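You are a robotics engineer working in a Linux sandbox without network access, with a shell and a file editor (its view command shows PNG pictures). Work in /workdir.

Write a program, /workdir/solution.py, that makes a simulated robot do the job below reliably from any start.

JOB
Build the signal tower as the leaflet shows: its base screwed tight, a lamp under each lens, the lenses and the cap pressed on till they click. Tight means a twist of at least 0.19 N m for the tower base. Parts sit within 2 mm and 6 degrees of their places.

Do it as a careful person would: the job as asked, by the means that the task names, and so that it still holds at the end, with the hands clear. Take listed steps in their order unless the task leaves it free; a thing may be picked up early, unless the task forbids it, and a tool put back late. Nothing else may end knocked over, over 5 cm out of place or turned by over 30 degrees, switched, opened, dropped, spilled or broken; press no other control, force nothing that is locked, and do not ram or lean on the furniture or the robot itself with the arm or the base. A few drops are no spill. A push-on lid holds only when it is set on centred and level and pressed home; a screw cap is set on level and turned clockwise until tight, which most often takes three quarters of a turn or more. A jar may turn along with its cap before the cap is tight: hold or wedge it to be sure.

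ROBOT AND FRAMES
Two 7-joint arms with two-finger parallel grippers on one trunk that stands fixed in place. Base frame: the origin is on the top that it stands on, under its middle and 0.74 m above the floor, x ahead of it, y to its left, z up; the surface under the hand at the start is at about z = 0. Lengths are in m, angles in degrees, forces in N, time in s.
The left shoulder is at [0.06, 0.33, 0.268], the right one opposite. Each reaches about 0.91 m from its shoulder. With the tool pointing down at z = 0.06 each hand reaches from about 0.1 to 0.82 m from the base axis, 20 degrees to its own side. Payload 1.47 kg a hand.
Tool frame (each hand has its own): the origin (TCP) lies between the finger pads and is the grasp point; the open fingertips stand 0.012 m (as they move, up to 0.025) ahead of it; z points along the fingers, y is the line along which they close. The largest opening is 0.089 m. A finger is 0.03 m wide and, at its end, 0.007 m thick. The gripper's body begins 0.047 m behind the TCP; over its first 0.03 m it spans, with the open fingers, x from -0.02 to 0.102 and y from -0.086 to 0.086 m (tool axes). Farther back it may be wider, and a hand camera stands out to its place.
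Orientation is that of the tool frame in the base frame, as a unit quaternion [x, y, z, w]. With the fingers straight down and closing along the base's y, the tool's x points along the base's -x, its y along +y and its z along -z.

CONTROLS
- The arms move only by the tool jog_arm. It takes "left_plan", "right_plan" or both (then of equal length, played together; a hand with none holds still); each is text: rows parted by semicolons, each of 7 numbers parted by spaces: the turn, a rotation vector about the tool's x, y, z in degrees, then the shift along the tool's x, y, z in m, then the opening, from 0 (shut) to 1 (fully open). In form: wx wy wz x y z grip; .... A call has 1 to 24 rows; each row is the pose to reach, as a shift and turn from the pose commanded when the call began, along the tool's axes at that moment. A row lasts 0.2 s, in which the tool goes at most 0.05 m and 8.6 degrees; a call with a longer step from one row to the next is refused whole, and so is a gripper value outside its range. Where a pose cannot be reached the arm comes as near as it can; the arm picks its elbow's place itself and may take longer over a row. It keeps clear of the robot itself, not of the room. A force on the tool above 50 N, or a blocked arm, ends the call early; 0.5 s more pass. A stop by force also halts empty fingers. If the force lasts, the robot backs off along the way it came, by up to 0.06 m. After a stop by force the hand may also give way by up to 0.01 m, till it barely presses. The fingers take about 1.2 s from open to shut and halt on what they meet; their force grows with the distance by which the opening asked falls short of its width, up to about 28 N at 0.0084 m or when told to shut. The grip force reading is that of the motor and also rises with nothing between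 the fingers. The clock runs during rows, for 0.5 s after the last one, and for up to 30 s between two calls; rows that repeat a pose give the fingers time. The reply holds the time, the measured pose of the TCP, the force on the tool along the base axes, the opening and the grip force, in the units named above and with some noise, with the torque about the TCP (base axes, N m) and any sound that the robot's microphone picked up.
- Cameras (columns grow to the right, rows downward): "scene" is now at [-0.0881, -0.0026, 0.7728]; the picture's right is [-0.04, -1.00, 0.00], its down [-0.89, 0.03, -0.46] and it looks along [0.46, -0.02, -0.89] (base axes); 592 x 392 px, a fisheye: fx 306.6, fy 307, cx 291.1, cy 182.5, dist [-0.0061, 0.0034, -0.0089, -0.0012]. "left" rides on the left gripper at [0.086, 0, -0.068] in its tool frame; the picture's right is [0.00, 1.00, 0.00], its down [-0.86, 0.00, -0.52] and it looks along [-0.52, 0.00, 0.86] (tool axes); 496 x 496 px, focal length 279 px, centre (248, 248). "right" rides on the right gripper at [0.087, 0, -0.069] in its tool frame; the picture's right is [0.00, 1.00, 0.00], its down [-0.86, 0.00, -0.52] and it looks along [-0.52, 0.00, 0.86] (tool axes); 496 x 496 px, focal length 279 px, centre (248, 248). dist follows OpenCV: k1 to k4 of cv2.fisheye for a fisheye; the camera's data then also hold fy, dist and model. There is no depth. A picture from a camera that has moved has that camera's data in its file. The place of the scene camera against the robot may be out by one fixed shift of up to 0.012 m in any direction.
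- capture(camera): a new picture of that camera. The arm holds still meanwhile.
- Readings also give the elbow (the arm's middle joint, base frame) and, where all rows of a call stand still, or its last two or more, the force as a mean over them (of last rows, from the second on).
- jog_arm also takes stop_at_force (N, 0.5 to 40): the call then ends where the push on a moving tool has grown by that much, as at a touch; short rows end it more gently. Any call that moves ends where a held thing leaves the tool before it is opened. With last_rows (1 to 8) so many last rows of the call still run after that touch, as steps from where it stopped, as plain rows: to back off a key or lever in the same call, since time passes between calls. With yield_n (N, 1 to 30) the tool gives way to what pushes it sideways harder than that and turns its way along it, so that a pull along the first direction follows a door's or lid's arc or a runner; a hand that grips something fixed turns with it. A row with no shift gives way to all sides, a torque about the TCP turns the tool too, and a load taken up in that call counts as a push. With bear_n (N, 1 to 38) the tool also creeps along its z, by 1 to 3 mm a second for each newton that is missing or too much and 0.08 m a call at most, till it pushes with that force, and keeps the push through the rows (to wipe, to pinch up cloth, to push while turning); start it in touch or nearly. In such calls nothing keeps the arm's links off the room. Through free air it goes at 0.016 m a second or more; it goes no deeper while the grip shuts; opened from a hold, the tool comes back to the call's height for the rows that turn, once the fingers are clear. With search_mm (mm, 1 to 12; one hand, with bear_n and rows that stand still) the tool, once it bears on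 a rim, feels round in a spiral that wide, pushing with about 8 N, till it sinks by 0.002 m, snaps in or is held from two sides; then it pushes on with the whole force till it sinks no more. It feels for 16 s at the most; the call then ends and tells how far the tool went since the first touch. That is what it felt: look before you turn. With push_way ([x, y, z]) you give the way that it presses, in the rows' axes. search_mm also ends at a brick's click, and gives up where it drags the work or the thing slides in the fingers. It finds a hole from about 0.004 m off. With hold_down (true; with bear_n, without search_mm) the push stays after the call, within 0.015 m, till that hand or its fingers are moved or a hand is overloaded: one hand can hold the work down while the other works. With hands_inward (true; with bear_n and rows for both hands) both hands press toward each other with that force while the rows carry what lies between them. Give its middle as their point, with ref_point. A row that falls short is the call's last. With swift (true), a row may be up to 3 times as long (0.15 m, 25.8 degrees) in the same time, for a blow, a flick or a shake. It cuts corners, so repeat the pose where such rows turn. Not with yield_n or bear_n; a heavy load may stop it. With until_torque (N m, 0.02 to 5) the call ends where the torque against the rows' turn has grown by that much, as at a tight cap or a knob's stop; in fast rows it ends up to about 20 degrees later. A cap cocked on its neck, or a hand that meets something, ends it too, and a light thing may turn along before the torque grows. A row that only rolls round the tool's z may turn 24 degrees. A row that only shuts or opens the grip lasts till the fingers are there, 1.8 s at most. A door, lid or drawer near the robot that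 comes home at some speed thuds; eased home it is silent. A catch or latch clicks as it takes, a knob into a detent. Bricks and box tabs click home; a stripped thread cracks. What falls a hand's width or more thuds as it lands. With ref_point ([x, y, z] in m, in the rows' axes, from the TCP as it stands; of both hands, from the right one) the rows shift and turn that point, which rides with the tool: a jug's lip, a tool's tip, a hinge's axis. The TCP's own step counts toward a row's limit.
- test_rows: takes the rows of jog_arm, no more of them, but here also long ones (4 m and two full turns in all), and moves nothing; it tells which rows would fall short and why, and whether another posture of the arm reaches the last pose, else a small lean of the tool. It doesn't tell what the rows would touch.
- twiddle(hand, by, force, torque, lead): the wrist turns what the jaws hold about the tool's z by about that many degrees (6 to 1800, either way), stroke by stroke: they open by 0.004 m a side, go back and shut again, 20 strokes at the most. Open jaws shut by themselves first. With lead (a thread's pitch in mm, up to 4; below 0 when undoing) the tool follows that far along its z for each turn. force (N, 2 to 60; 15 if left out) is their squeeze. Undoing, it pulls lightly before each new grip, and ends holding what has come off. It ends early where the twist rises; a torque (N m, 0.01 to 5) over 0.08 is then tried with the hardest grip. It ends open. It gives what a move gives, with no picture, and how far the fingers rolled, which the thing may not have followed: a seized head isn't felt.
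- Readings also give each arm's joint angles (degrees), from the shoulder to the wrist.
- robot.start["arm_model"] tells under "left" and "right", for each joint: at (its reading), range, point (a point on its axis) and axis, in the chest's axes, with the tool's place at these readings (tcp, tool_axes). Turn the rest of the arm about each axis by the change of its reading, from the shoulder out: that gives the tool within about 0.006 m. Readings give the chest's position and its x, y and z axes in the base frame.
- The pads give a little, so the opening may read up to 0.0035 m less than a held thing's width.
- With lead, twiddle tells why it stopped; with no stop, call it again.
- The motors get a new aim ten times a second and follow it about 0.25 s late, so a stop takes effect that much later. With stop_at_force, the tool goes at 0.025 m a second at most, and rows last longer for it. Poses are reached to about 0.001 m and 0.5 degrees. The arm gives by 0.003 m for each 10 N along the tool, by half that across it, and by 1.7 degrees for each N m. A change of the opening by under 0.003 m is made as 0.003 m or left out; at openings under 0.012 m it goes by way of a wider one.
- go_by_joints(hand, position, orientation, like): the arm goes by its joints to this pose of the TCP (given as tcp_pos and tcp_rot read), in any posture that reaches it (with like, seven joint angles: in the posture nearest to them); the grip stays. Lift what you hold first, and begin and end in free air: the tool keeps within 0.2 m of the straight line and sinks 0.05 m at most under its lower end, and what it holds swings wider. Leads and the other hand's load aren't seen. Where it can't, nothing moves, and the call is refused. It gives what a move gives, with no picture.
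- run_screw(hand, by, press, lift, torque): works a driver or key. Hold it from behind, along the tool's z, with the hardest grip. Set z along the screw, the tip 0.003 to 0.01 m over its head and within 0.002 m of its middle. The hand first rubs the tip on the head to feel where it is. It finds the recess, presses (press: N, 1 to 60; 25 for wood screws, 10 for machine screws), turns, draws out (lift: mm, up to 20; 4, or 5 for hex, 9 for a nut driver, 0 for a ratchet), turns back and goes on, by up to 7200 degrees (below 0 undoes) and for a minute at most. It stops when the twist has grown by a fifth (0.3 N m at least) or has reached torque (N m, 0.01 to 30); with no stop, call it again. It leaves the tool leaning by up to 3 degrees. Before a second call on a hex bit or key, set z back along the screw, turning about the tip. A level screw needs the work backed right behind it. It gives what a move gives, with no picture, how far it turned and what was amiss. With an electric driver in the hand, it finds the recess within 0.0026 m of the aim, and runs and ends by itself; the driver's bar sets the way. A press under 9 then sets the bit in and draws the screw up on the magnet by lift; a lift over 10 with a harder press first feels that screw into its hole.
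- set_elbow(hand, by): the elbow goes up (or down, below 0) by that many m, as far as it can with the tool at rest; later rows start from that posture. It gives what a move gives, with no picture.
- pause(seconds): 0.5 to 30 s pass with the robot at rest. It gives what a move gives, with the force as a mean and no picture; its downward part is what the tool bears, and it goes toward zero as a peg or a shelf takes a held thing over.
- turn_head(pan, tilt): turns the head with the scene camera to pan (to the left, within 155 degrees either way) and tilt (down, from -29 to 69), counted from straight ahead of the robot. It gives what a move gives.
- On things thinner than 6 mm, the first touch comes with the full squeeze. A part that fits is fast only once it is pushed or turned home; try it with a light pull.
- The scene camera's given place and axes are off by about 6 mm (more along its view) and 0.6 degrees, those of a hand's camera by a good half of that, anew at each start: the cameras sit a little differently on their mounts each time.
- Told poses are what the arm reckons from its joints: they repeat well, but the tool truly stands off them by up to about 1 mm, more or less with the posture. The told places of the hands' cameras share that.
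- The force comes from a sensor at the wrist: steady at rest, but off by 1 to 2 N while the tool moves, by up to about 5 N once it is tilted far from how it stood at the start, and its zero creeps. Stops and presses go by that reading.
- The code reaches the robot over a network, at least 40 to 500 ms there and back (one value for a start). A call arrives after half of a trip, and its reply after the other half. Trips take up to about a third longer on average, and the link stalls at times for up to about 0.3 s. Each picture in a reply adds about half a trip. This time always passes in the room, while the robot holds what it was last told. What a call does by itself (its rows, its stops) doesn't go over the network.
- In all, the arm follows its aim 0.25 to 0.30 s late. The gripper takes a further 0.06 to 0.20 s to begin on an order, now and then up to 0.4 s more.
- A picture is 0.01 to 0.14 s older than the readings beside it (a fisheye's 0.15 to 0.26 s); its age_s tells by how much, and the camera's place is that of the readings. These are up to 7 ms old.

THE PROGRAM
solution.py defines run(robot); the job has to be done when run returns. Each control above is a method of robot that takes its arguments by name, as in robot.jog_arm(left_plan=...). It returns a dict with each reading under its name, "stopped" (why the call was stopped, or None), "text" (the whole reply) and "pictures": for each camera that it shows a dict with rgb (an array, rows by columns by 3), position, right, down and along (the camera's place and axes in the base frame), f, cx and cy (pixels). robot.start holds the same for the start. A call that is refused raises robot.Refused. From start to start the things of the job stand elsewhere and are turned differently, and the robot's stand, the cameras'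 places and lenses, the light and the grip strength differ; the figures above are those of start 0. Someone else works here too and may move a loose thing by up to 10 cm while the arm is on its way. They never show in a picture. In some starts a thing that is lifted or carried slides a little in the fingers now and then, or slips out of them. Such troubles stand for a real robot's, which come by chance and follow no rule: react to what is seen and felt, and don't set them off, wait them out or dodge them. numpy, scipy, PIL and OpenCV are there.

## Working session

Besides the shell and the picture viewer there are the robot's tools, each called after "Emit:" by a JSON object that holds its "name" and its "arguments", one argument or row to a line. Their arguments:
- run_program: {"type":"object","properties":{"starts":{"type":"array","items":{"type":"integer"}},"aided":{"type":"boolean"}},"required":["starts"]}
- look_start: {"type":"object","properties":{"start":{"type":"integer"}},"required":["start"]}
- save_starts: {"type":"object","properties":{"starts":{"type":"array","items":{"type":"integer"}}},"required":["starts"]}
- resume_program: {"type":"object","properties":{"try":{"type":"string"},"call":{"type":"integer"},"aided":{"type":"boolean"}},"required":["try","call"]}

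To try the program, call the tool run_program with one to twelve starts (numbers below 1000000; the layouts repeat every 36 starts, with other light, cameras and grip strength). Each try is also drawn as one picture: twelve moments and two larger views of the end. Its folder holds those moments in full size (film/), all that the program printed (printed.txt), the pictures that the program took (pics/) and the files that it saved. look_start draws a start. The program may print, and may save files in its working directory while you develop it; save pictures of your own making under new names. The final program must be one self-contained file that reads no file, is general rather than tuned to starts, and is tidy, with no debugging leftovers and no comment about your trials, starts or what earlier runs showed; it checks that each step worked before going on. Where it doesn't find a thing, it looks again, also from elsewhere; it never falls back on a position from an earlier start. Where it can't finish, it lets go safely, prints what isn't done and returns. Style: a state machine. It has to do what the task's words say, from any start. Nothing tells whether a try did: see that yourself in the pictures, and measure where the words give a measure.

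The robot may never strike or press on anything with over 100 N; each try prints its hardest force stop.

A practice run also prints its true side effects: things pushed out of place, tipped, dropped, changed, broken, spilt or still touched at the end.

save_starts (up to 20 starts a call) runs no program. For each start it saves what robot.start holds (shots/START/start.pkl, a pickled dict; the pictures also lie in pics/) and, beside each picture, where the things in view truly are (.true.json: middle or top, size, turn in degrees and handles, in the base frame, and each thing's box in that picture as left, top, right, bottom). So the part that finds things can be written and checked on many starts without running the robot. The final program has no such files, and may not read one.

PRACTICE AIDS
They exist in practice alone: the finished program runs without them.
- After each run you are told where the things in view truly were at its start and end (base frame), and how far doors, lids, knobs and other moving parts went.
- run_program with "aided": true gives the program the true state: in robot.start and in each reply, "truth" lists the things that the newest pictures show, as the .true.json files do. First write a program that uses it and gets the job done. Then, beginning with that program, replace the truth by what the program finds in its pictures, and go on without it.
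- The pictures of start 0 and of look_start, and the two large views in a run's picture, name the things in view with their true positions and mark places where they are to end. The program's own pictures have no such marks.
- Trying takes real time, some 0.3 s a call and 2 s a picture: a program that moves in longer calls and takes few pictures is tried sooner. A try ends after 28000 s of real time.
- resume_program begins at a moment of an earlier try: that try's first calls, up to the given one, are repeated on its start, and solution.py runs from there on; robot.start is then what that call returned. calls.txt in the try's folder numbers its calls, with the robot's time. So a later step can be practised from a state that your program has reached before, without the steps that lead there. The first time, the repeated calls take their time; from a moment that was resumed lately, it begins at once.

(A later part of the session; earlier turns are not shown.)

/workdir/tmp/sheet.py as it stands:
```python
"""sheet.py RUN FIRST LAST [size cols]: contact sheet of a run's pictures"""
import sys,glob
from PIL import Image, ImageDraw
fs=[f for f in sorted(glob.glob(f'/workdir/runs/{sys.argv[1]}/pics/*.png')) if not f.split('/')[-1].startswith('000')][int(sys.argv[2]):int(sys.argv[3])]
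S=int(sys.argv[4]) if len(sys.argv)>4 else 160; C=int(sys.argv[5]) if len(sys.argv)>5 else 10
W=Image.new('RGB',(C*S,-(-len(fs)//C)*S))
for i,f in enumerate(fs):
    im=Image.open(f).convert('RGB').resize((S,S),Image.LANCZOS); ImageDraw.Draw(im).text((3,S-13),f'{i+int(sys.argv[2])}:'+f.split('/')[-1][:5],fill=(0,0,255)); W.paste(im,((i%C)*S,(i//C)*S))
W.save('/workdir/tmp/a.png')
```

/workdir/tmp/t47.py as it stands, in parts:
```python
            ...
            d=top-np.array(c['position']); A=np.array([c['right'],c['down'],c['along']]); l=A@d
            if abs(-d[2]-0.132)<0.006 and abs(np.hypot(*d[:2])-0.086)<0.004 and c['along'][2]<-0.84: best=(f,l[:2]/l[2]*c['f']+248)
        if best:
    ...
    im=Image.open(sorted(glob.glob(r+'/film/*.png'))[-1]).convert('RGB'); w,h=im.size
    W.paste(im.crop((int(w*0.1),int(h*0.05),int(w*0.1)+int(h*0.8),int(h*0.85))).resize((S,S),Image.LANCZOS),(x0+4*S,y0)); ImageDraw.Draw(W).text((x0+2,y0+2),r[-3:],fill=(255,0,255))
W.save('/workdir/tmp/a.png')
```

View /workdir/tmp/a.png

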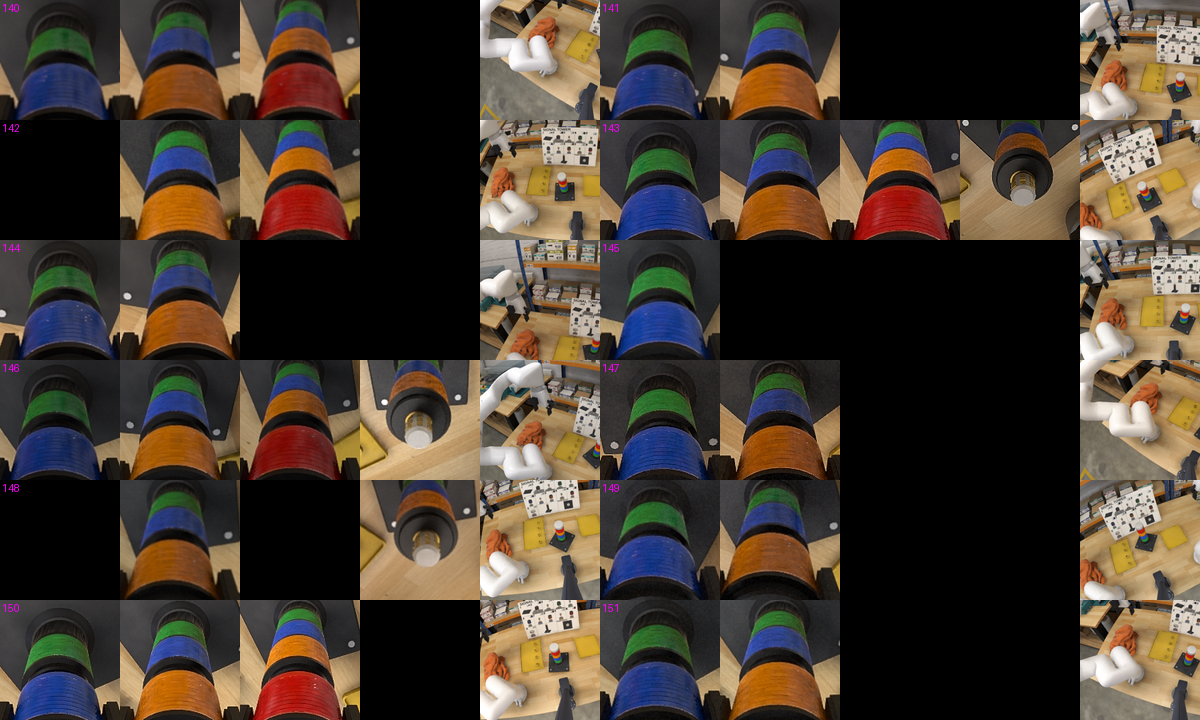

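```bash
cd /workdir && sed -i "s/abs(-d\[2\]-0.132)<0.006 and abs(np.hypot(\*d\[:2\])-0.086)<0.004/'left' in f and abs(-d[2]-0.125)<0.003 and abs(np.hypot(*d[:2])-0.086)<0.008/; s/W.paste(im.crop((int(w\*0.1),int(h\*0.05),int(w\*0.1)+int(h\*0.8),int(h\*0.85)))/W.paste(im.crop((w\/\/2-h\/\/2,0,w\/\/2+h\/\/2,h))/" tmp/t47.py && python3 tmp/t47.py 071 "[[0.336,-0.002],[0.231,-0.004],[0.236,0.093],[0.223,-0.013],[0.336,-0.043],[0.222,-0.068],[0.317,0.037],[0.25,-0.013],[0.217,0.001],[0.343,-0.016],[0.214,0.008],[0.216,-0.001]]"
```

```text
(no output)
```

View /workdir/tmp/a.png

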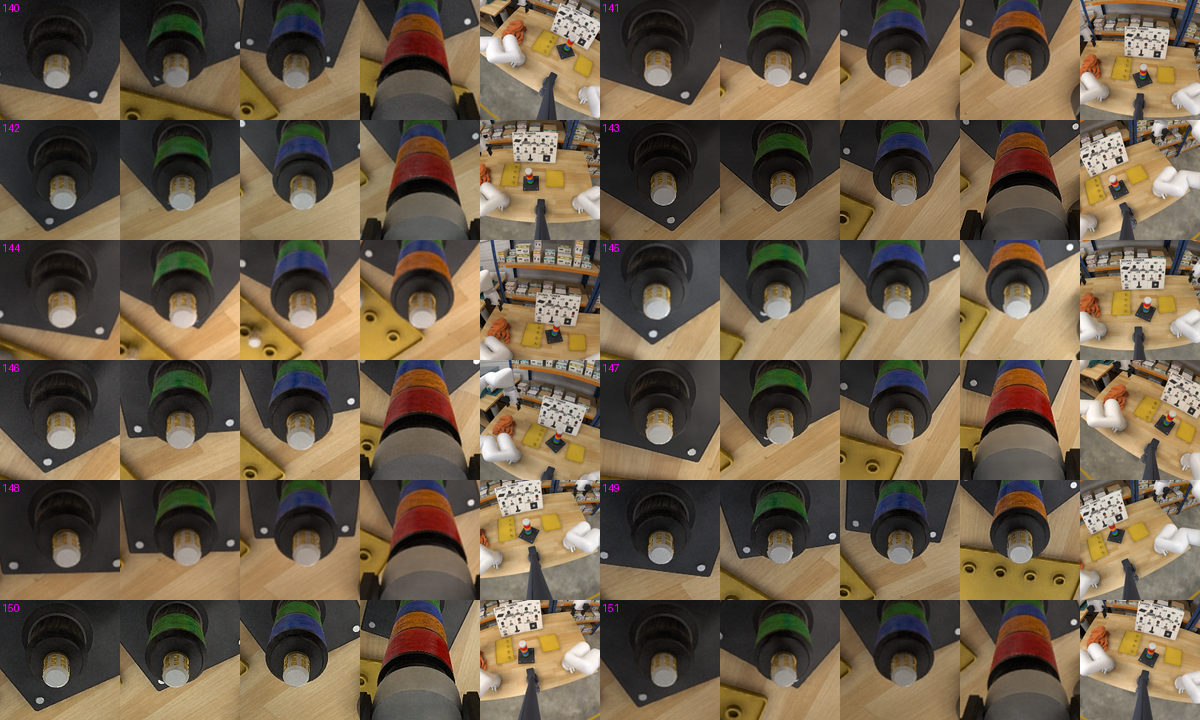

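```bash
cd /workdir && sed -i "s/if 'left' in f and/if not (best and j==3) and 'left' in f and/" tmp/t47.py && python3 tmp/t47.py 071 "[[0.336,-0.002],[0.231,-0.004],[0.236,0.093],[0.223,-0.013],[0.336,-0.043],[0.222,-0.068],[0.317,0.037],[0.25,-0.013],[0.217,0.001],[0.343,-0.016],[0.214,0.008],[0.216,-0.001]]" && cp tmp/a.png tmp/lamps071.png; cmp solution.py tmp/final_v3.py && echo same
```

```text
same
```

Emit:
{"name": "run_program", "arguments": {
  "starts": [152,153,154,155,156,157,158,159,160,161,162,163]
}}

```text
start 152: the program ran to its end; ended at 969 s after 469 calls; force stops 0; side effects: none; picture: runs/072_start152/film.png
truly, at the start (base frame, m): weighted tower foot middle [0.192, 0.092, 0.017], turned 124.0 degrees; plug-in lamp middle [0.327, 0.303, 0.02], turned 143.0 degrees; plug-in lamp middle [0.247, 0.274, 0.02], turned -30.0 degrees; plug-in lamp middle [0.303, 0.349, 0.02], turned 96.0 degrees; plug-in lamp middle [0.329, 0.413, 0.016], turned 42.0 degrees; green lens middle [0.332, -0.161, 0.026], turned 90.0 degrees; blue lens middle [0.415, -0.175, 0.022], turned -99.0 degrees; orange lens middle [0.332, -0.079, 0.026], turned 90.0 degrees; red lens middle [0.256, -0.127, 0.026], turned -103.0 degrees; tower cap middle [0.384, 0.342, 0.014], turned 86.0 degrees; signal tower leaflet middle [0.569, 0.079, 0.133], turned -91.0 degrees; box of crimp lugs middle [0.738, 0.085, 0.2], turned -91.0 degrees; orange work t-shirt middle [0.272, 0.619, 0.04], its own corners (two of the hem, then the upper outer ends) [[0.151, 0.622, 0.002], [0.282, 0.631, 0.002], [0.175, 0.506, 0.009], [0.187, 0.683, 0.001]], the middle of its top edge [0.388, 0.593, 0.005], 14% lying open; box of crimp lugs middle [0.738, 0.517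, 0.16], turned -91.0 degrees; box of terminals middle [0.748, -0.069, 0.215], turned -90.0 degrees; box of wood screws middle [0.733, 0.644, 0.23], turned -91.0 degrees
truly, at the end (base frame, m): weighted tower foot middle [0.192, 0.092, 0.017], turned 124.0 degrees; tower base middle [0.192, 0.092, 0.04], turned -113.0 degrees; green lens middle [0.192, 0.092, 0.076], turned -150.0 degrees; blue lens middle [0.192, 0.092, 0.114], turned -9.0 degrees; orange lens middle [0.192, 0.092, 0.152], turned 119.0 degrees; red lens middle [0.192, 0.092, 0.191], turned -82.0 degrees; tower cap middle [0.192, 0.092, 0.217], turned -30.0 degrees; lamp tray middle [0.321, 0.3, 0.007], turned -90.0 degrees; orange work t-shirt middle [0.272, 0.619, 0.04], its own corners (two of the hem, then the upper outer ends) [[0.151, 0.622, 0.002], [0.282, 0.631, 0.002], [0.175, 0.506, 0.009], [0.187, 0.683, 0.001]], the middle of its top edge [0.388, 0.593, 0.005], 14% lying open; lens tray middle [0.291, -0.12, 0.006], turned -90.0 degrees
Trouble after 0 parts, in SCREW: the left arm fell short.
The tower is built: the base took 0.32 N m, and the lenses and the cap clicked.

start 153: the program ran to its end; ended at 900 s after 420 calls; force stops 0; side effects: none; picture: runs/072_start153/film.png
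truly, at the start (base frame, m): weighted tower foot middle [0.326, -0.009, 0.017], turned 72.0 degrees; plug-in lamp middle [0.317, 0.314, 0.016], turned 110.0 degrees; plug-in lamp middle [0.231, 0.187, 0.02], turned 35.0 degrees; plug-in lamp middle [0.368, 0.175, 0.02], turned 8.0 degrees; plug-in lamp middle [0.286, 0.21, 0.02], turned 80.0 degrees; tower base middle [0.142, 0.226, 0.02], turned -112.0 degrees; green lens middle [0.326, -0.235, 0.026], turned 3.0 degrees; blue lens middle [0.25, -0.179, 0.026], turned 90.0 degrees; orange lens middle [0.408, -0.186, 0.022], turned -37.0 degrees; red lens middle [0.25, -0.261, 0.026], turned 90.0 degrees; tower cap middle [0.378, 0.234, 0.014], turned 144.0 degrees; signal tower leaflet middle [0.561, -0.01, 0.133], turned -90.0 degrees; lamp tray middle [0.321, 0.2, 0.007], turned -90.0 degrees; box of terminals middle [0.748, -0.169, 0.215], turned -90.0 degrees; box of crimp lugs middle [0.738, -0.015, 0.2], turned -91.0 degrees; lens tray middle [0.291, -0.22, 0.006], turned -90.0 degrees
truly, at the end (base frame, m): weighted tower foot middle [0.326, -0.009, 0.017], turned 72.0 degrees; tower base middle [0.326, -0.009, 0.04], turned -108.0 degrees; green lens middle [0.326, -0.009, 0.076], turned 22.0 degrees; blue lens middle [0.326, -0.009, 0.114], turned 81.0 degrees; orange lens middle [0.326, -0.009, 0.152], turned -37.0 degrees; red lens middle [0.326, -0.009, 0.191], turned 90.0 degrees; tower cap middle [0.326, -0.009, 0.217], turned 165.0 degrees; orange work t-shirt middle [0.273, 0.519, 0.04], its own corners (two of the hem, then the upper outer ends) [[0.151, 0.522, 0.002], [0.282, 0.531, 0.002], [0.175, 0.406, 0.009], [0.188, 0.583, 0.001]], the middle of its top edge [0.388, 0.493, 0.005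], 14% lying open; lens tray middle [0.291, -0.22, 0.006], turned -90.0 degrees; lamp tray middle [0.321, 0.2, 0.007], turned -90.0 degrees
The tower is built: the base took 0.33 N m, and the lenses and the cap clicked.

start 154: the program ran to its end; ended at 792 s after 407 calls; force stops 0; side effects: none; picture: runs/072_start154/film.png
truly, at the start (base frame, m): weighted tower foot middle [0.183, 0.043, 0.017], turned 15.0 degrees; plug-in lamp middle [0.243, 0.208, 0.02], turned -90.0 degrees; plug-in lamp middle [0.281, 0.214, 0.02], turned 41.0 degrees; plug-in lamp middle [0.323, 0.238, 0.02], turned -178.0 degrees; tower base middle [0.177, 0.286, 0.024], turned -123.0 degrees; green lens middle [0.19, -0.221, 0.026], turned 163.0 degrees; blue lens middle [0.2, -0.129, 0.026], turned 90.0 degrees; orange lens middle [0.366, -0.167, 0.022], turned 66.0 degrees; red lens middle [0.29, -0.125, 0.026], turned 167.0 degrees; tower cap middle [0.259, 0.304, 0.014], turned 155.0 degrees; signal tower leaflet middle [0.511, 0.04, 0.133], turned -90.0 degrees; box of terminals middle [0.698, -0.119, 0.215], turned -90.0 degrees; box of crimp lugs middle [0.688, 0.035, 0.2], turned -91.0 degrees; lamp tray middle [0.271, 0.25, 0.007], turned -90.0 degrees; box of wood screws middle [0.683, 0.176, 0.17], turned -91.0 degrees; box of crimp lugs middle [0.782, 0.036, 0.2], turned -91.0 degrees
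truly, at the end (base frame, m): weighted tower foot middle [0.183, 0.043, 0.017], turned 15.0 degrees; tower base middle [0.183, 0.043, 0.04], turned -156.0 degrees; green lens middle [0.183, 0.043, 0.076], turned 163.0 degrees; blue lens middle [0.183, 0.043, 0.114], turned 131.0 degrees; orange lens middle [0.183, 0.043, 0.152], turned 14.0 degrees; red lens middle [0.183, 0.043, 0.191], turned -151.0 degrees; tower cap middle [0.183, 0.043, 0.217], turned 150.0 degrees; orange work t-shirt middle [0.223, 0.569, 0.04], its own corners (two of the hem, then the upper outer ends) [[0.101, 0.572, 0.002], [0.232, 0.581, 0.002], [0.125, 0.456, 0.009], [0.138, 0.633, 0.001]], the middle of its top edge [0.338, 0.543, 0.005], 14% lying open; lamp tray middle [0.271, 0.25, 0.007], turned -90.0 degrees; box of wall plugs middle [0.693, -0.433, 0.26], turned -90.0 degrees; lens tray middle [0.241, -0.17, 0.006], turned -90.0 degrees; box of wall plugs middle [0.693, -0.436, 0.18], turned -91.0 degrees; box of crimp lugs middle [0.688, 0.467, 0.16], turned -91.0 degrees; box of terminals middle [0.698, 0.315, 0.165], turned -89.0 degrees; box of wood screws middle [0.683, 0.594, 0.23], turned -91.0 degrees
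The tower is built: the base took 0.30 N m, and the lenses and the cap clicked.

start 155: the program ran to its end; ended at 833 s after 427 calls; force stops 0; side effects: none; picture: runs/072_start155/film.png
truly, at the start (base frame, m): weighted tower foot middle [0.219, 0.004, 0.017], turned -13.0 degrees; plug-in lamp middle [0.237, 0.158, 0.02], turned -90.0 degrees; plug-in lamp middle [0.342, 0.219, 0.02], turned 75.0 degrees; plug-in lamp middle [0.328, 0.182, 0.02], turned 103.0 degrees; plug-in lamp middle [0.421, 0.226, 0.02], turned -41.0 degrees; tower base middle [0.248, 0.218, 0.024], turned -12.0 degrees; green lens middle [0.333, -0.283, 0.026], turned 91.0 degrees; blue lens middle [0.235, -0.216, 0.026], turned -22.0 degrees; orange lens middle [0.332, -0.201, 0.026], turned 91.0 degrees; red lens middle [0.414, -0.218, 0.022], turned 152.0 degrees; tower cap middle [0.35, 0.31, 0.01], turned -44.0 degrees; signal tower leaflet middle [0.565, -0.022, 0.133], turned -91.0 degrees; box of crimp lugs middle [0.738, -0.015, 0.2], turned -91.0 degrees; lamp tray middle [0.321, 0.2, 0.007], turned -90.0 degrees; lens tray middle [0.291, -0.242, 0.006], turned -89.0 degrees; box of wood screws middle [0.733, 0.126, 0.17], turned -91.0 degrees
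truly, at the end (base frame, m): weighted tower foot middle [0.219, 0.004, 0.017], turned -13.0 degrees; tower base middle [0.219, 0.004, 0.04], turned -6.0 degrees; green lens middle [0.219, 0.004, 0.076], turned 89.0 degrees; blue lens middle [0.219, 0.004, 0.114], turned -12.0 degrees; orange lens middle [0.219, 0.004, 0.152], turned 121.0 degrees; red lens middle [0.219, 0.004, 0.191], turned 152.0 degrees; tower cap middle [0.219, 0.004, 0.217], turned -178.0 degrees; orange work t-shirt middle [0.273, 0.519, 0.04], its own corners (two of the hem, then the upper outer ends) [[0.151, 0.522, 0.002], [0.282, 0.531, 0.002], [0.175, 0.406, 0.009], [0.187, 0.583, 0.001]], the middle of its top edge [0.388, 0.493, 0.005], 14% lying open; lens tray middle [0.291, -0.242, 0.006], turned -89.0 degrees; lamp tray middle [0.321, 0.2, 0.007], turned -90.0 degrees
The tower is built: the base took 0.34 N m, and the lenses and the cap clicked.

start 156: the program ran to its end; ended at 927 s after 431 calls; force stops 0; side effects: none; picture: runs/072_start156/film.png
truly, at the start (base frame, m): weighted tower foot middle [0.341, -0.108, 0.017], turned 57.0 degrees; plug-in lamp middle [0.248, 0.084, 0.02], turned -96.0 degrees; plug-in lamp middle [0.313, 0.058, 0.02], turned -179.0 degrees; plug-in lamp middle [0.317, 0.156, 0.02], turned -165.0 degrees; plug-in lamp middle [0.429, 0.076, 0.02], turned -96.0 degrees; tower base middle [0.232, 0.151, 0.024], turned 172.0 degrees; green lens middle [0.317, -0.31, 0.026], turned -84.0 degrees; blue lens middle [0.242, -0.284, 0.026], turned -22.0 degrees; orange lens middle [0.405, -0.309, 0.022], turned 44.0 degrees; red lens middle [0.25, -0.361, 0.026], turned 90.0 degrees; tower cap middle [0.392, 0.214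, 0.01], turned 109.0 degrees; signal tower leaflet middle [0.561, -0.11, 0.133], turned -90.0 degrees; lens tray middle [0.291, -0.32, 0.006], turned -90.0 degrees; lamp tray middle [0.321, 0.1, 0.007], turned -90.0 degrees; box of terminals middle [0.748, -0.269, 0.215], turned -90.0 degrees; box of crimp lugs middle [0.738, -0.115, 0.2], turned -91.0 degrees
truly, at the end (base frame, m): weighted tower foot middle [0.34, -0.108, 0.017], turned 57.0 degrees; tower base middle [0.34, -0.108, 0.04], turned 164.0 degrees; green lens middle [0.34, -0.108, 0.076], turned -60.0 degrees; blue lens middle [0.34, -0.108, 0.114], turned 0.0 degrees; orange lens middle [0.34, -0.108, 0.152], turned 115.0 degrees; red lens middle [0.34, -0.108, 0.191], turned 110.0 degrees; tower cap middle [0.34, -0.108, 0.217], turned 111.0 degrees; orange work t-shirt middle [0.273, 0.419, 0.04], its own corners (two of the hem, then the upper outer ends) [[0.151, 0.422, 0.002], [0.282, 0.431, 0.002], [0.175, 0.306, 0.009], [0.187, 0.483, 0.001]], the middle of its top edge [0.388, 0.393, 0.005], 14% lying open; lens tray middle [0.291, -0.32, 0.006], turned -90.0 degrees
The tower is built: the base took 0.32 N m, and the lenses and the cap clicked.

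start 157: the program ran to its end; ended at 812 s after 421 calls; force stops 0; side effects: none; picture: runs/072_start157/film.png
truly, at the start (base frame, m): weighted tower foot middle [0.2, 0.053, 0.017], turned -167.0 degrees; plug-in lamp middle [0.209, 0.239, 0.02], turned -155.0 degrees; plug-in lamp middle [0.277, 0.36, 0.016], turned -103.0 degrees; plug-in lamp middle [0.256, 0.217, 0.02], turned -119.0 degrees; plug-in lamp middle [0.254, 0.291, 0.02], turned 59.0 degrees; tower base middle [0.167, 0.304, 0.024], turned -4.0 degrees; green lens middle [0.355, -0.158, 0.022], turned -141.0 degrees; blue lens middle [0.195, -0.139, 0.026], turned -161.0 degrees; orange lens middle [0.282, -0.129, 0.026], turned 90.0 degrees; red lens middle [0.2, -0.211, 0.026], turned 90.0 degrees; tower cap middle [0.318, 0.258, 0.014], turned 91.0 degrees; box of crimp lugs middle [0.688, 0.467, 0.16], turned -91.0 degrees; box of wood screws middle [0.683, 0.594, 0.23], turned -91.0 degrees; box of wood screws middle [0.683, 0.595, 0.17], turned -90.0 degrees; box of wall plugs middle [0.693, -0.433, 0.26], turned -90.0 degrees; box of wall plugs middle [0.693, -0.436, 0.18], turned -91.0 degrees
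truly, at the end (base frame, m): weighted tower foot middle [0.2, 0.053, 0.017], turned -167.0 degrees; tower base middle [0.2, 0.053, 0.04], turned -6.0 degrees; green lens middle [0.2, 0.053, 0.076], turned 176.0 degrees; blue lens middle [0.2, 0.053, 0.114], turned 180.0 degrees; orange lens middle [0.2, 0.053, 0.152], turned 109.0 degrees; red lens middle [0.2, 0.053, 0.191], turned 88.0 degrees; tower cap middle [0.2, 0.053, 0.217], turned 36.0 degrees; orange work t-shirt middle [0.223, 0.569, 0.04], its own corners (two of the hem, then the upper outer ends) [[0.101, 0.572, 0.002], [0.232, 0.581, 0.002], [0.125, 0.456, 0.009], [0.138, 0.633, 0.001]], the middle of its top edge [0.338, 0.543, 0.005], 14% lying open; lamp tray middle [0.253, 0.246, 0.007], turned -92.0 degrees; box of wall plugs middle [0.693, -0.433, 0.26], turned -90.0 degrees; lens tray middle [0.241, -0.17, 0.006], turned -90.0 degrees; box of wall plugs middle [0.693, -0.436, 0.18], turned -91.0 degrees; box of crimp lugs middle [0.688, 0.467, 0.16], turned -91.0 degrees; box of terminals middle [0.698, 0.315, 0.165], turned -89.0 degrees; box of wood screws middle [0.683, 0.594, 0.23], turned -91.0 degrees
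The tower is built: the base took 0.35 N m, and the lenses and the cap clicked.

start 158: the program ran to its end; ended at 757 s after 400 calls; force stops 0; side effects: none; picture: runs/072_start158/film.png
truly, at the start (base frame, m): weighted tower foot middle [0.291, 0.01, 0.017], turned 105.0 degrees; plug-in lamp middle [0.397, 0.309, 0.016], turned -47.0 degrees; plug-in lamp middle [0.425, 0.223, 0.02], turned 143.0 degrees; plug-in lamp middle [0.294, 0.219, 0.02], turned 64.0 degrees; plug-in lamp middle [0.319, 0.157, 0.02], turned -64.0 degrees; tower base middle [0.155, 0.227, 0.02], turned -3.0 degrees; green lens middle [0.332, -0.261, 0.026], turned 90.0 degrees; blue lens middle [0.25, -0.179, 0.026], turned 90.0 degrees; orange lens middle [0.332, -0.179, 0.026], turned 90.0 degrees; red lens middle [0.412, -0.208, 0.022], turned -147.0 degrees; tower cap middle [0.366, 0.236, 0.014], turned 90.0 degrees; lamp tray middle [0.321, 0.2, 0.007], turned -90.0 degrees; lens tray middle [0.291, -0.22, 0.006], turned -90.0 degrees; signal tower leaflet middle [0.569, -0.026, 0.133], turned -91.0 degrees; box of terminals middle [0.748, 0.265, 0.165], turned -89.0 degrees; orange work t-shirt middle [0.273, 0.519, 0.04], its own corners (two of the hem, then the upper outer ends) [[0.151, 0.522, 0.002], [0.282, 0.531, 0.002], [0.175, 0.406, 0.009], [0.187, 0.583, 0.001]], the middle of its top edge [0.388, 0.493, 0.005], 14% lying open
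truly, at the end (base frame, m): weighted tower foot middle [0.291, 0.01, 0.017], turned 105.0 degrees; tower base middle [0.291, 0.01, 0.04], turned 4.0 degrees; green lens middle [0.291, 0.01, 0.076], turned 90.0 degrees; blue lens middle [0.291, 0.01, 0.114], turned 101.0 degrees; orange lens middle [0.291, 0.01, 0.152], turned 119.0 degrees; red lens middle [0.291, 0.01, 0.191], turned -144.0 degrees; tower cap middle [0.291, 0.01, 0.217], turned 99.0 degrees; orange work t-shirt middle [0.273, 0.519, 0.04], its own corners (two of the hem, then the upper outer ends) [[0.151, 0.522, 0.002], [0.282, 0.531, 0.002], [0.175, 0.406, 0.009], [0.187, 0.583, 0.001]], the middle of its top edge [0.388, 0.493, 0.005], 14% lying open; lens tray middle [0.291, -0.22, 0.006], turned -90.0 degrees; lamp tray middle [0.321, 0.2, 0.007], turned -90.0 degrees
The tower is built: the base took 0.32 N m, and the lenses and the cap clicked.

start 159: the program ran to its end; ended at 814 s after 417 calls; force stops 0; side effects: none; picture: runs/072_start159/film.png
truly, at the start (base frame, m): weighted tower foot middle [0.318, -0.015, 0.017], turned 64.0 degrees; plug-in lamp middle [0.418, 0.205, 0.02], turned -163.0 degrees; plug-in lamp middle [0.335, 0.172, 0.02], turned -94.0 degrees; plug-in lamp middle [0.297, 0.313, 0.016], turned 84.0 degrees; plug-in lamp middle [0.405, 0.158, 0.02], turned -90.0 degrees; tower base middle [0.23, 0.228, 0.024], turned -73.0 degrees; green lens middle [0.33, -0.25, 0.026], turned 89.0 degrees; blue lens middle [0.235, -0.266, 0.026], turned 90.0 degrees; orange lens middle [0.405, -0.181, 0.022], turned -91.0 degrees; red lens middle [0.419, -0.252, 0.022], turned -158.0 degrees; tower cap middle [0.326, 0.24, 0.014],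 turned -20.0 degrees; lamp tray middle [0.321, 0.2, 0.007], turned -90.0 degrees; signal tower leaflet middle [0.562, -0.047, 0.133], turned -90.0 degrees; box of wood screws middle [0.733, 0.126, 0.17], turned -91.0 degrees; lens tray middle [0.291, -0.22, 0.006], turned -90.0 degrees; box of terminals middle [0.748, 0.265, 0.165], turned -89.0 degrees
truly, at the end (base frame, m): weighted tower foot middle [0.318, -0.015, 0.017], turned 64.0 degrees; tower base middle [0.318, -0.015, 0.04], turned -68.0 degrees; green lens middle [0.318, -0.015, 0.076], turned 99.0 degrees; blue lens middle [0.318, -0.015, 0.114], turned 90.0 degrees; orange lens middle [0.318, -0.015, 0.152], turned -112.0 degrees; red lens middle [0.318, -0.015, 0.191], turned -178.0 degrees; tower cap middle [0.318, -0.015, 0.217], turned -10.0 degrees; orange work t-shirt middle [0.273, 0.519, 0.04], its own corners (two of the hem, then the upper outer ends) [[0.151, 0.522, 0.002], [0.282, 0.531, 0.002], [0.175, 0.406, 0.009], [0.187, 0.583, 0.001]], the middle of its top edge [0.388, 0.493, 0.005], 14% lying open; lens tray middle [0.291, -0.22, 0.006], turned -90.0 degrees; lamp tray middle [0.32, 0.2, 0.007], turned -90.0 degrees
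The tower is built: the base took 0.33 N m, and the lenses and the cap clicked.

start 160: the program ran to its end; ended at 823 s after 408 calls; force stops 0; side effects: none; picture: runs/072_start160/film.png
truly, at the start (base frame, m): weighted tower foot middle [0.212, 0.007, 0.017], turned 4.0 degrees; plug-in lamp middle [0.258, 0.16, 0.02], turned 173.0 degrees; plug-in lamp middle [0.425, 0.201, 0.02], turned -80.0 degrees; plug-in lamp middle [0.428, 0.168, 0.02], turned 11.0 degrees; plug-in lamp middle [0.412, 0.238, 0.02], turned 32.0 degrees; tower base middle [0.224, 0.251, 0.024], turned -105.0 degrees; green lens middle [0.42, -0.277, 0.022], turned 129.0 degrees; blue lens middle [0.25, -0.179, 0.026], turned 90.0 degrees; orange lens middle [0.332, -0.179, 0.026], turned 90.0 degrees; red lens middle [0.25, -0.261, 0.026], turned 90.0 degrees; tower cap middle [0.308, 0.23, 0.014], turned 63.0 degrees; lamp tray middle [0.321, 0.2, 0.007], turned -90.0 degrees; signal tower leaflet middle [0.566, 0.005, 0.133], turned -89.0 degrees; lens tray middle [0.291, -0.22, 0.006], turned -90.0 degrees; box of terminals middle [0.748, -0.169, 0.215], turned -90.0 degrees; box of crimp lugs middle [0.738, -0.015, 0.2], turned -91.0 degrees
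truly, at the end (base frame, m): weighted tower foot middle [0.211, 0.007, 0.017], turned 4.0 degrees; tower base middle [0.211, 0.007, 0.04], turned -109.0 degrees; green lens middle [0.211, 0.007, 0.076], turned -171.0 degrees; blue lens middle [0.211, 0.007, 0.114], turned 90.0 degrees; orange lens middle [0.211, 0.007, 0.152], turned 110.0 degrees; red lens middle [0.211, 0.007, 0.191], turned 150.0 degrees; tower cap middle [0.211, 0.007, 0.217], turned 60.0 degrees; orange work t-shirt middle [0.273, 0.519, 0.04], its own corners (two of the hem, then the upper outer ends) [[0.151, 0.522, 0.002], [0.282, 0.531, 0.002], [0.175, 0.406, 0.009], [0.187, 0.583, 0.001]], the middle of its top edge [0.388, 0.493, 0.005], 14% lying open; lens tray middle [0.291, -0.22, 0.006], turned -90.0 degrees; lamp tray middle [0.321, 0.2, 0.007], turned -90.0 degrees
The tower is built: the base took 0.32 N m, and the lenses and the cap clicked.

start 161: the program ran to its end; ended at 873 s after 417 calls; force stops 0; side effects: none; picture: runs/072_start161/film.png
truly, at the start (base frame, m): weighted tower foot middle [0.281, -0.118, 0.017], turned 104.0 degrees; plug-in lamp middle [0.327, 0.071, 0.02], turned 13.0 degrees; plug-in lamp middle [0.405, 0.058, 0.02], turned -90.0 degrees; tower base middle [0.241, 0.22, 0.02], turned 28.0 degrees; green lens middle [0.332, -0.361, 0.026], turned 90.0 degrees; blue lens middle [0.25, -0.279, 0.026], turned 90.0 degrees; orange lens middle [0.417, -0.324, 0.022], turned 22.0 degrees; red lens middle [0.25, -0.361, 0.026], turned 90.0 degrees; tower cap middle [0.393, 0.149, 0.014], turned -8.0 degrees; signal tower leaflet middle [0.561, -0.11, 0.133], turned -90.0 degrees; lamp tray middle [0.321, 0.1,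 0.007], turned -90.0 degrees; box of wood screws middle [0.733, 0.026, 0.17], turned -91.0 degrees; lens tray middle [0.291, -0.32, 0.006], turned -90.0 degrees; box of terminals middle [0.748, 0.165, 0.165], turned -89.0 degrees; box of terminals middle [0.748, -0.269, 0.215], turned -90.0 degrees; box of crimp lugs middle [0.738, -0.115, 0.2], turned -91.0 degrees
truly, at the end (base frame, m): weighted tower foot middle [0.281, -0.118, 0.017], turned 104.0 degrees; tower base middle [0.281, -0.118, 0.04], turned 36.0 degrees; green lens middle [0.281, -0.118, 0.076], turned 123.0 degrees; blue lens middle [0.281, -0.118, 0.114], turned 162.0 degrees; orange lens middle [0.281, -0.118, 0.152], turned 80.0 degrees; red lens middle [0.281, -0.118, 0.191], turned 122.0 degrees; tower cap middle [0.281, -0.118, 0.217], turned -8.0 degrees; orange work t-shirt middle [0.273, 0.419, 0.04], its own corners (two of the hem, then the upper outer ends) [[0.151, 0.422, 0.002], [0.282, 0.431, 0.002], [0.175, 0.306, 0.009], [0.187, 0.483, 0.001]], the middle of its top edge [0.388, 0.393, 0.005], 14% lying open; lens tray middle [0.291, -0.32, 0.006], turned -90.0 degrees; box of wood screws middle [0.733, 0.444, 0.23], turned -91.0 degrees
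The tower is built: the base took 0.32 N m, and the lenses and the cap clicked.

start 162: the program ran to its end; ended at 984 s after 428 calls; force stops 0; side effects: none; picture: runs/072_start162/film.png
truly, at the start (base frame, m): weighted tower foot middle [0.212, 0.007, 0.017], turned -17.0 degrees; plug-in lamp middle [0.332, 0.311, 0.016], turned -44.0 degrees; plug-in lamp middle [0.412, 0.237, 0.02], turned 76.0 degrees; plug-in lamp middle [0.349, 0.158, 0.02], turned -90.0 degrees; plug-in lamp middle [0.418, 0.315, 0.016], turned -22.0 degrees; tower base middle [0.239, 0.253, 0.024], turned -160.0 degrees; green lens middle [0.261, -0.269, 0.026], turned 110.0 degrees; blue lens middle [0.25, -0.179, 0.026], turned 90.0 degrees; orange lens middle [0.332, -0.179, 0.026], turned 90.0 degrees; red lens middle [0.43, -0.286, 0.022], turned -114.0 degrees; tower cap middle [0.324, 0.206, 0.014], turned 1.0 degrees; signal tower leaflet middle [0.561, -0.01, 0.133], turned -90.0 degrees; lamp tray middle [0.321, 0.2, 0.007], turned -90.0 degrees; lens tray middle [0.291, -0.22, 0.006], turned -90.0 degrees; box of wood screws middle [0.733, 0.126, 0.17], turned -91.0 degrees; box of terminals middle [0.748, 0.265, 0.165], turned -89.0 degrees
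truly, at the end (base frame, m): weighted tower foot middle [0.211, 0.007, 0.017], turned -17.0 degrees; tower base middle [0.211, 0.007, 0.04], turned -175.0 degrees; green lens middle [0.211, 0.007, 0.076], turned -150.0 degrees; blue lens middle [0.211, 0.007, 0.114], turned 120.0 degrees; orange lens middle [0.211, 0.007, 0.152], turned 110.0 degrees; red lens middle [0.211, 0.007, 0.191], turned -54.0 degrees; tower cap middle [0.211, 0.007, 0.217], turned -19.0 degrees; orange work t-shirt middle [0.273, 0.519, 0.04], its own corners (two of the hem, then the upper outer ends) [[0.151, 0.522, 0.002], [0.282, 0.531, 0.002], [0.175, 0.406, 0.009], [0.188, 0.583, 0.001]], the middle of its top edge [0.388, 0.493, 0.005], 14% lying open; lens tray middle [0.291, -0.22, 0.006], turned -90.0 degrees; lamp tray middle [0.321, 0.2, 0.007], turned -90.0 degrees
The tower is built: the base took 0.35 N m, and the lenses and the cap clicked.

start 163: the program ran to its end; ended at 995 s after 432 calls; force stops 0; side effects: none; picture: runs/072_start163/film.png
truly, at the start (base frame, m): weighted tower foot middle [0.295, -0.012, 0.017], turned -14.0 degrees; plug-in lamp middle [0.258, 0.175, 0.02], turned 43.0 degrees; plug-in lamp middle [0.431, 0.257, 0.02], turned 22.0 degrees; plug-in lamp middle [0.208, 0.148, 0.02], turned -79.0 degrees; plug-in lamp middle [0.371, 0.164, 0.02], turned 165.0 degrees; tower base middle [0.219, 0.317, 0.02], turned -107.0 degrees; green lens middle [0.332, -0.261, 0.026], turned 90.0 degrees; blue lens middle [0.25, -0.179, 0.026], turned 90.0 degrees; orange lens middle [0.418, -0.215, 0.022], turned -78.0 degrees; red lens middle [0.25, -0.261, 0.026], turned 90.0 degrees; tower cap middle [0.369, 0.256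, 0.014], turned -158.0 degrees; lamp tray middle [0.321, 0.2, 0.007], turned -90.0 degrees; box of terminals middle [0.748, 0.265, 0.165], turned -89.0 degrees; box of wood screws middle [0.733, 0.126, 0.17], turned -91.0 degrees; box of crimp lugs middle [0.738, 0.417, 0.16], turned -91.0 degrees; signal tower leaflet middle [0.561, -0.01, 0.133], turned -90.0 degrees
truly, at the end (base frame, m): weighted tower foot middle [0.358, -0.046, 0.017], turned -21.0 degrees; tower base middle [0.358, -0.046, 0.04], turned -107.0 degrees; green lens middle [0.358, -0.046, 0.076], turned 98.0 degrees; blue lens middle [0.358, -0.046, 0.114], turned 93.0 degrees; orange lens middle [0.358, -0.046, 0.152], turned -108.0 degrees; red lens middle [0.358, -0.046, 0.191], turned 90.0 degrees; tower cap middle [0.358, -0.046, 0.217], turned -158.0 degrees; orange work t-shirt middle [0.273, 0.519, 0.04], its own corners (two of the hem, then the upper outer ends) [[0.151, 0.522, 0.002], [0.282, 0.531, 0.002], [0.175, 0.406, 0.009], [0.187, 0.583, 0.001]], the middle of its top edge [0.388, 0.493, 0.005], 14% lying open; lens tray middle [0.291, -0.22, 0.006], turned -90.0 degrees; lamp tray middle [0.321, 0.2, 0.007], turned -90.0 degrees
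Trouble after 0 parts, in CARRY: the base slipped out.
The tower is built: the base took 0.32 N m, and the lenses and the cap clicked.
```

```bash
cd /workdir; sed -n 44,125p runs/072_start152/calls.txt | tr '\n' ';'; python3 tmp/sheet.py 072_start163 0 40 160 10 && cp tmp/a.png tmp/s163.png; python3 tmp/sheet.py 072_start152 16 32 200 8 && cp tmp/a.png tmp/s152.png
```

```text
44 99.7 s jog_arm;45 99.8 s capture;46 102.3 s jog_arm;47 106.0 s jog_arm;48 108.1 s jog_arm;49 109.4 s jog_arm;50 115.2 s jog_arm;51 117.9 s jog_arm;52 118.1 s capture;53 120.3 s jog_arm;54 122.0 s jog_arm;55 122.1 s capture;56 128.1 s jog_arm;57 129.4 s jog_arm;58 130.7 s jog_arm;59 132.0 s jog_arm;60 133.5 s jog_arm;61 135.0 s jog_arm;62 136.5 s jog_arm;63 138.6 s jog_arm;64 142.5 s jog_arm;65 210.2 s twiddle;66 212.2 s jog_arm;67 213.1 s jog_arm;68 214.0 s jog_arm;69 214.9 s jog_arm;70 215.8 s jog_arm;71 216.7 s jog_arm;72 218.0 s jog_arm;73 219.3 s jog_arm;74 222.2 s jog_arm;75 226.5 s go_by_joints;76 231.1 s jog_arm;77 231.3 s capture;78 233.6 s jog_arm;79 233.8 s capture;80 236.3 s jog_arm;81 241.2 s jog_arm;82 255.0 s twiddle;83 256.4 s jog_arm;84 258.5 s jog_arm;85 260.1 s jog_arm;86 261.4 s jog_arm;87 262.7 s jog_arm;88 265.6 s jog_arm;89 267.4 s go_by_joints;90 272.1 s jog_arm;91 273.4 s jog_arm;92 273.6 s capture;93 275.9 s jog_arm;94 276.1 s capture;95 284.2 s jog_arm;96 284.4 s capture;97 288.0 s jog_arm;98 288.3 s capture;99 290.1 s jog_arm;100 292.8 s jog_arm;101 294.3 s jog_arm;102 295.6 s jog_arm;103 299.8 s jog_arm;104 300.0 s capture;105 302.0 s jog_arm;106 303.3 s jog_arm;107 307.3 s jog_arm;108 308.6 s jog_arm;109 309.9 s jog_arm;110 311.2 s jog_arm;111 312.5 s jog_arm;112 313.8 s jog_arm;113 315.1 s jog_arm;114 316.4 s jog_arm;115 317.7 s jog_arm;116 319.0 s jog_arm;117 320.3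 s jog_arm;118 322.0 s jog_arm;119 323.3 s jog_arm;120 324.6 s jog_arm;121 326.3 s jog_arm;122 326.6 s capture;123 328.9 s jog_arm;124 329.0 s capture;125 334.1 s jog_arm;
```

View /workdir/runs/072_start163/film.png

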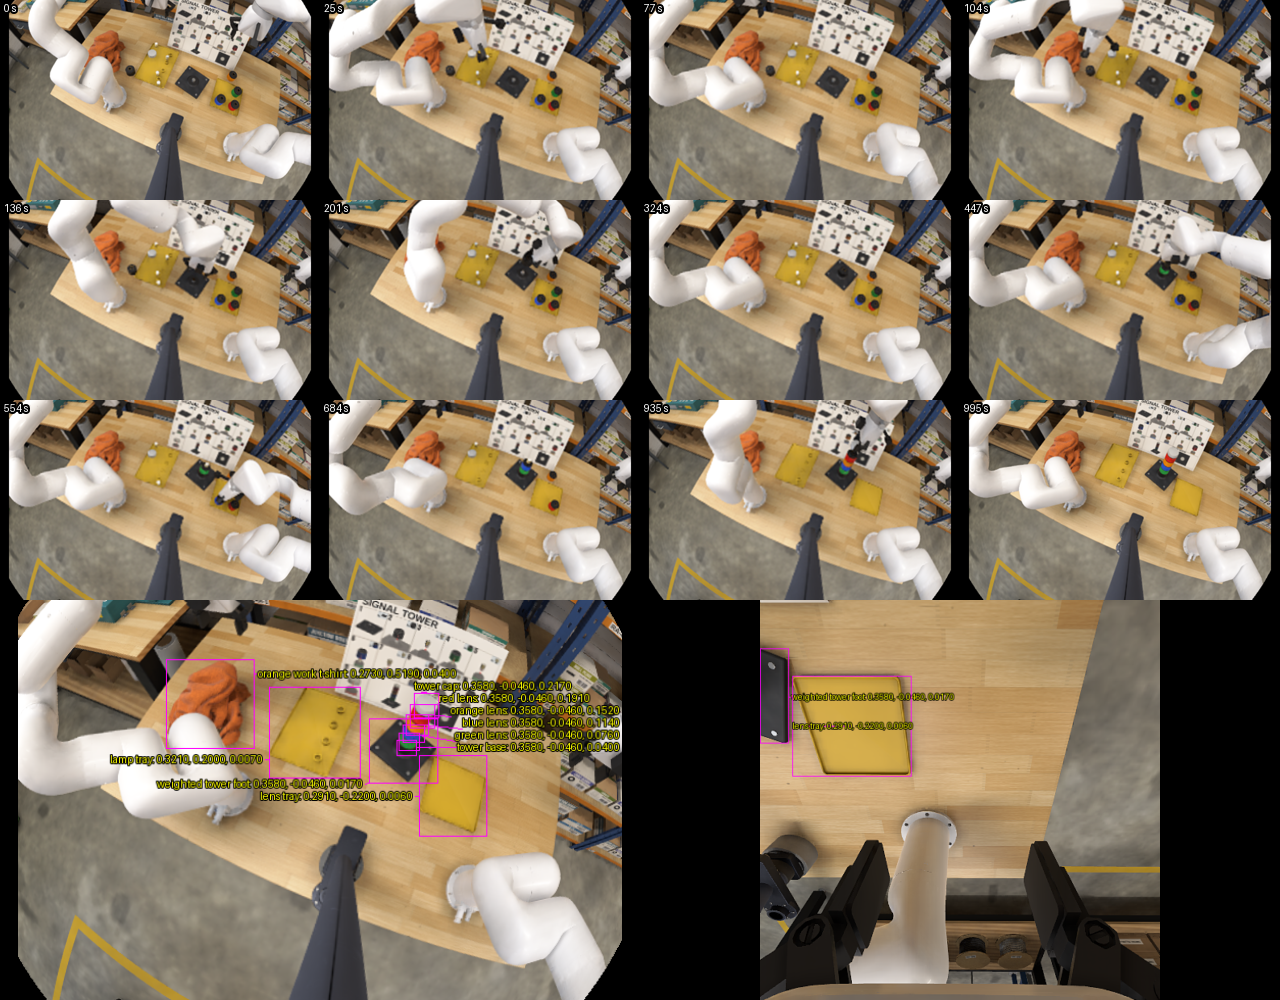

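```bash
cd /workdir && cmp solution.py tmp/final_v3.py && echo same && python3 tmp/lint.py; wc solution.py; ls; ls tmp | tail -50
```

```text
same
once: ['NOTHING', 'approach', 'carry', 'choose', 'finish', 'inspect', 'mend', 'prepare', 'press', 'recover', 'screw', 'search', 'set_down', 'survey']
long: []
no doc: ['State', '__init__', '__init__', '__init__', '__init__']
undefined: set()
1837
 1836  9695 85792 solution.py
build.sh
chaos.sh
pics
resume.sh
runs
shots
solution.py
src
start0
tmp
t10.py
t11.py
t12.py
t13.py
t14.py
t15.py
t16.py
t17.py
t18.py
t19.py
t2.py
t20.py
t21.py
t22.py
t23.py
t24.py
t25.py
t26.py
t27.py
t28.py
t29.py
t3.py
t30.py
t31.py
t32.py
t33.py
t34.py
t35.py
t36.py
t37.py
t38.py
t39.py
t4.py
t40.py
t41.py
t42.py
t43.py
t44.py
t45.py
t46.py
t47.py
t5.py
t6.py
t7.py
t8.py
t9.py
t95.py
t96.py
tab.py
tv.py
```

View /workdir/tmp/lamps071.png

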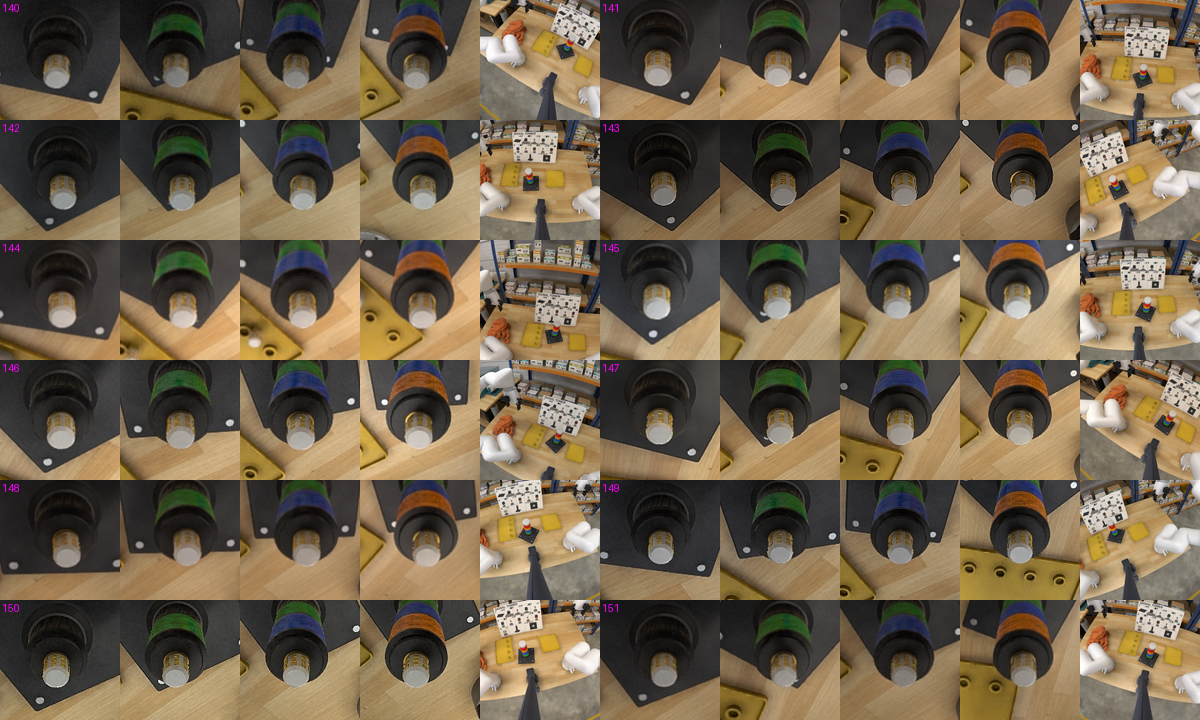

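```bash
cd /workdir && python3 tmp/t47.py 072 "[[0.192,0.092],[0.326,-0.009],[0.183,0.043],[0.219,0.004],[0.34,-0.108],[0.2,0.053],[0.291,0.01],[0.318,-0.015],[0.211,0.007],[0.281,-0.118],[0.211,0.007],[0.358,-0.046]]" && cp tmp/a.png tmp/lamps072.png; ls runs | tail -15; cat runs/072_start163/printed.txt; echo ------; cat runs/072_start152/printed.txt; sed -n 55,85p runs/072_start152/calls.txt | cut -c1-260
```

```text
071_start149
071_start150
071_start151
072_start152
072_start153
072_start154
072_start155
072_start156
072_start157
072_start158
072_start159
072_start160
072_start161
072_start162
072_start163
Trouble after 0 parts, in CARRY: the base slipped out.
The tower is built: the base took 0.32 N m, and the lenses and the cap clicked.
------
Trouble after 0 parts, in SCREW: the left arm fell short.
The tower is built: the base took 0.32 N m, and the lenses and the cap clicked.
55 122.1 s capture
56 128.1 s jog_arm
57 129.4 s jog_arm
58 130.7 s jog_arm
59 132.0 s jog_arm
60 133.5 s jog_arm
61 135.0 s jog_arm
62 136.5 s jog_arm
63 138.6 s jog_arm
64 142.5 s jog_arm
65 210.2 s twiddle
66 212.2 s jog_arm
67 213.1 s jog_arm
68 214.0 s jog_arm
69 214.9 s jog_arm
70 215.8 s jog_arm
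71 216.7 s jog_arm
72 218.0 s jog_arm
73 219.3 s jog_arm
74 222.2 s jog_arm
75 226.5 s go_by_joints
76 231.1 s jog_arm
77 231.3 s capture
78 233.6 s jog_arm
79 233.8 s capture
80 236.3 s jog_arm
81 241.2 s jog_arm
82 255.0 s twiddle
83 256.4 s jog_arm
84 258.5 s jog_arm
85 260.1 s jog_arm
```

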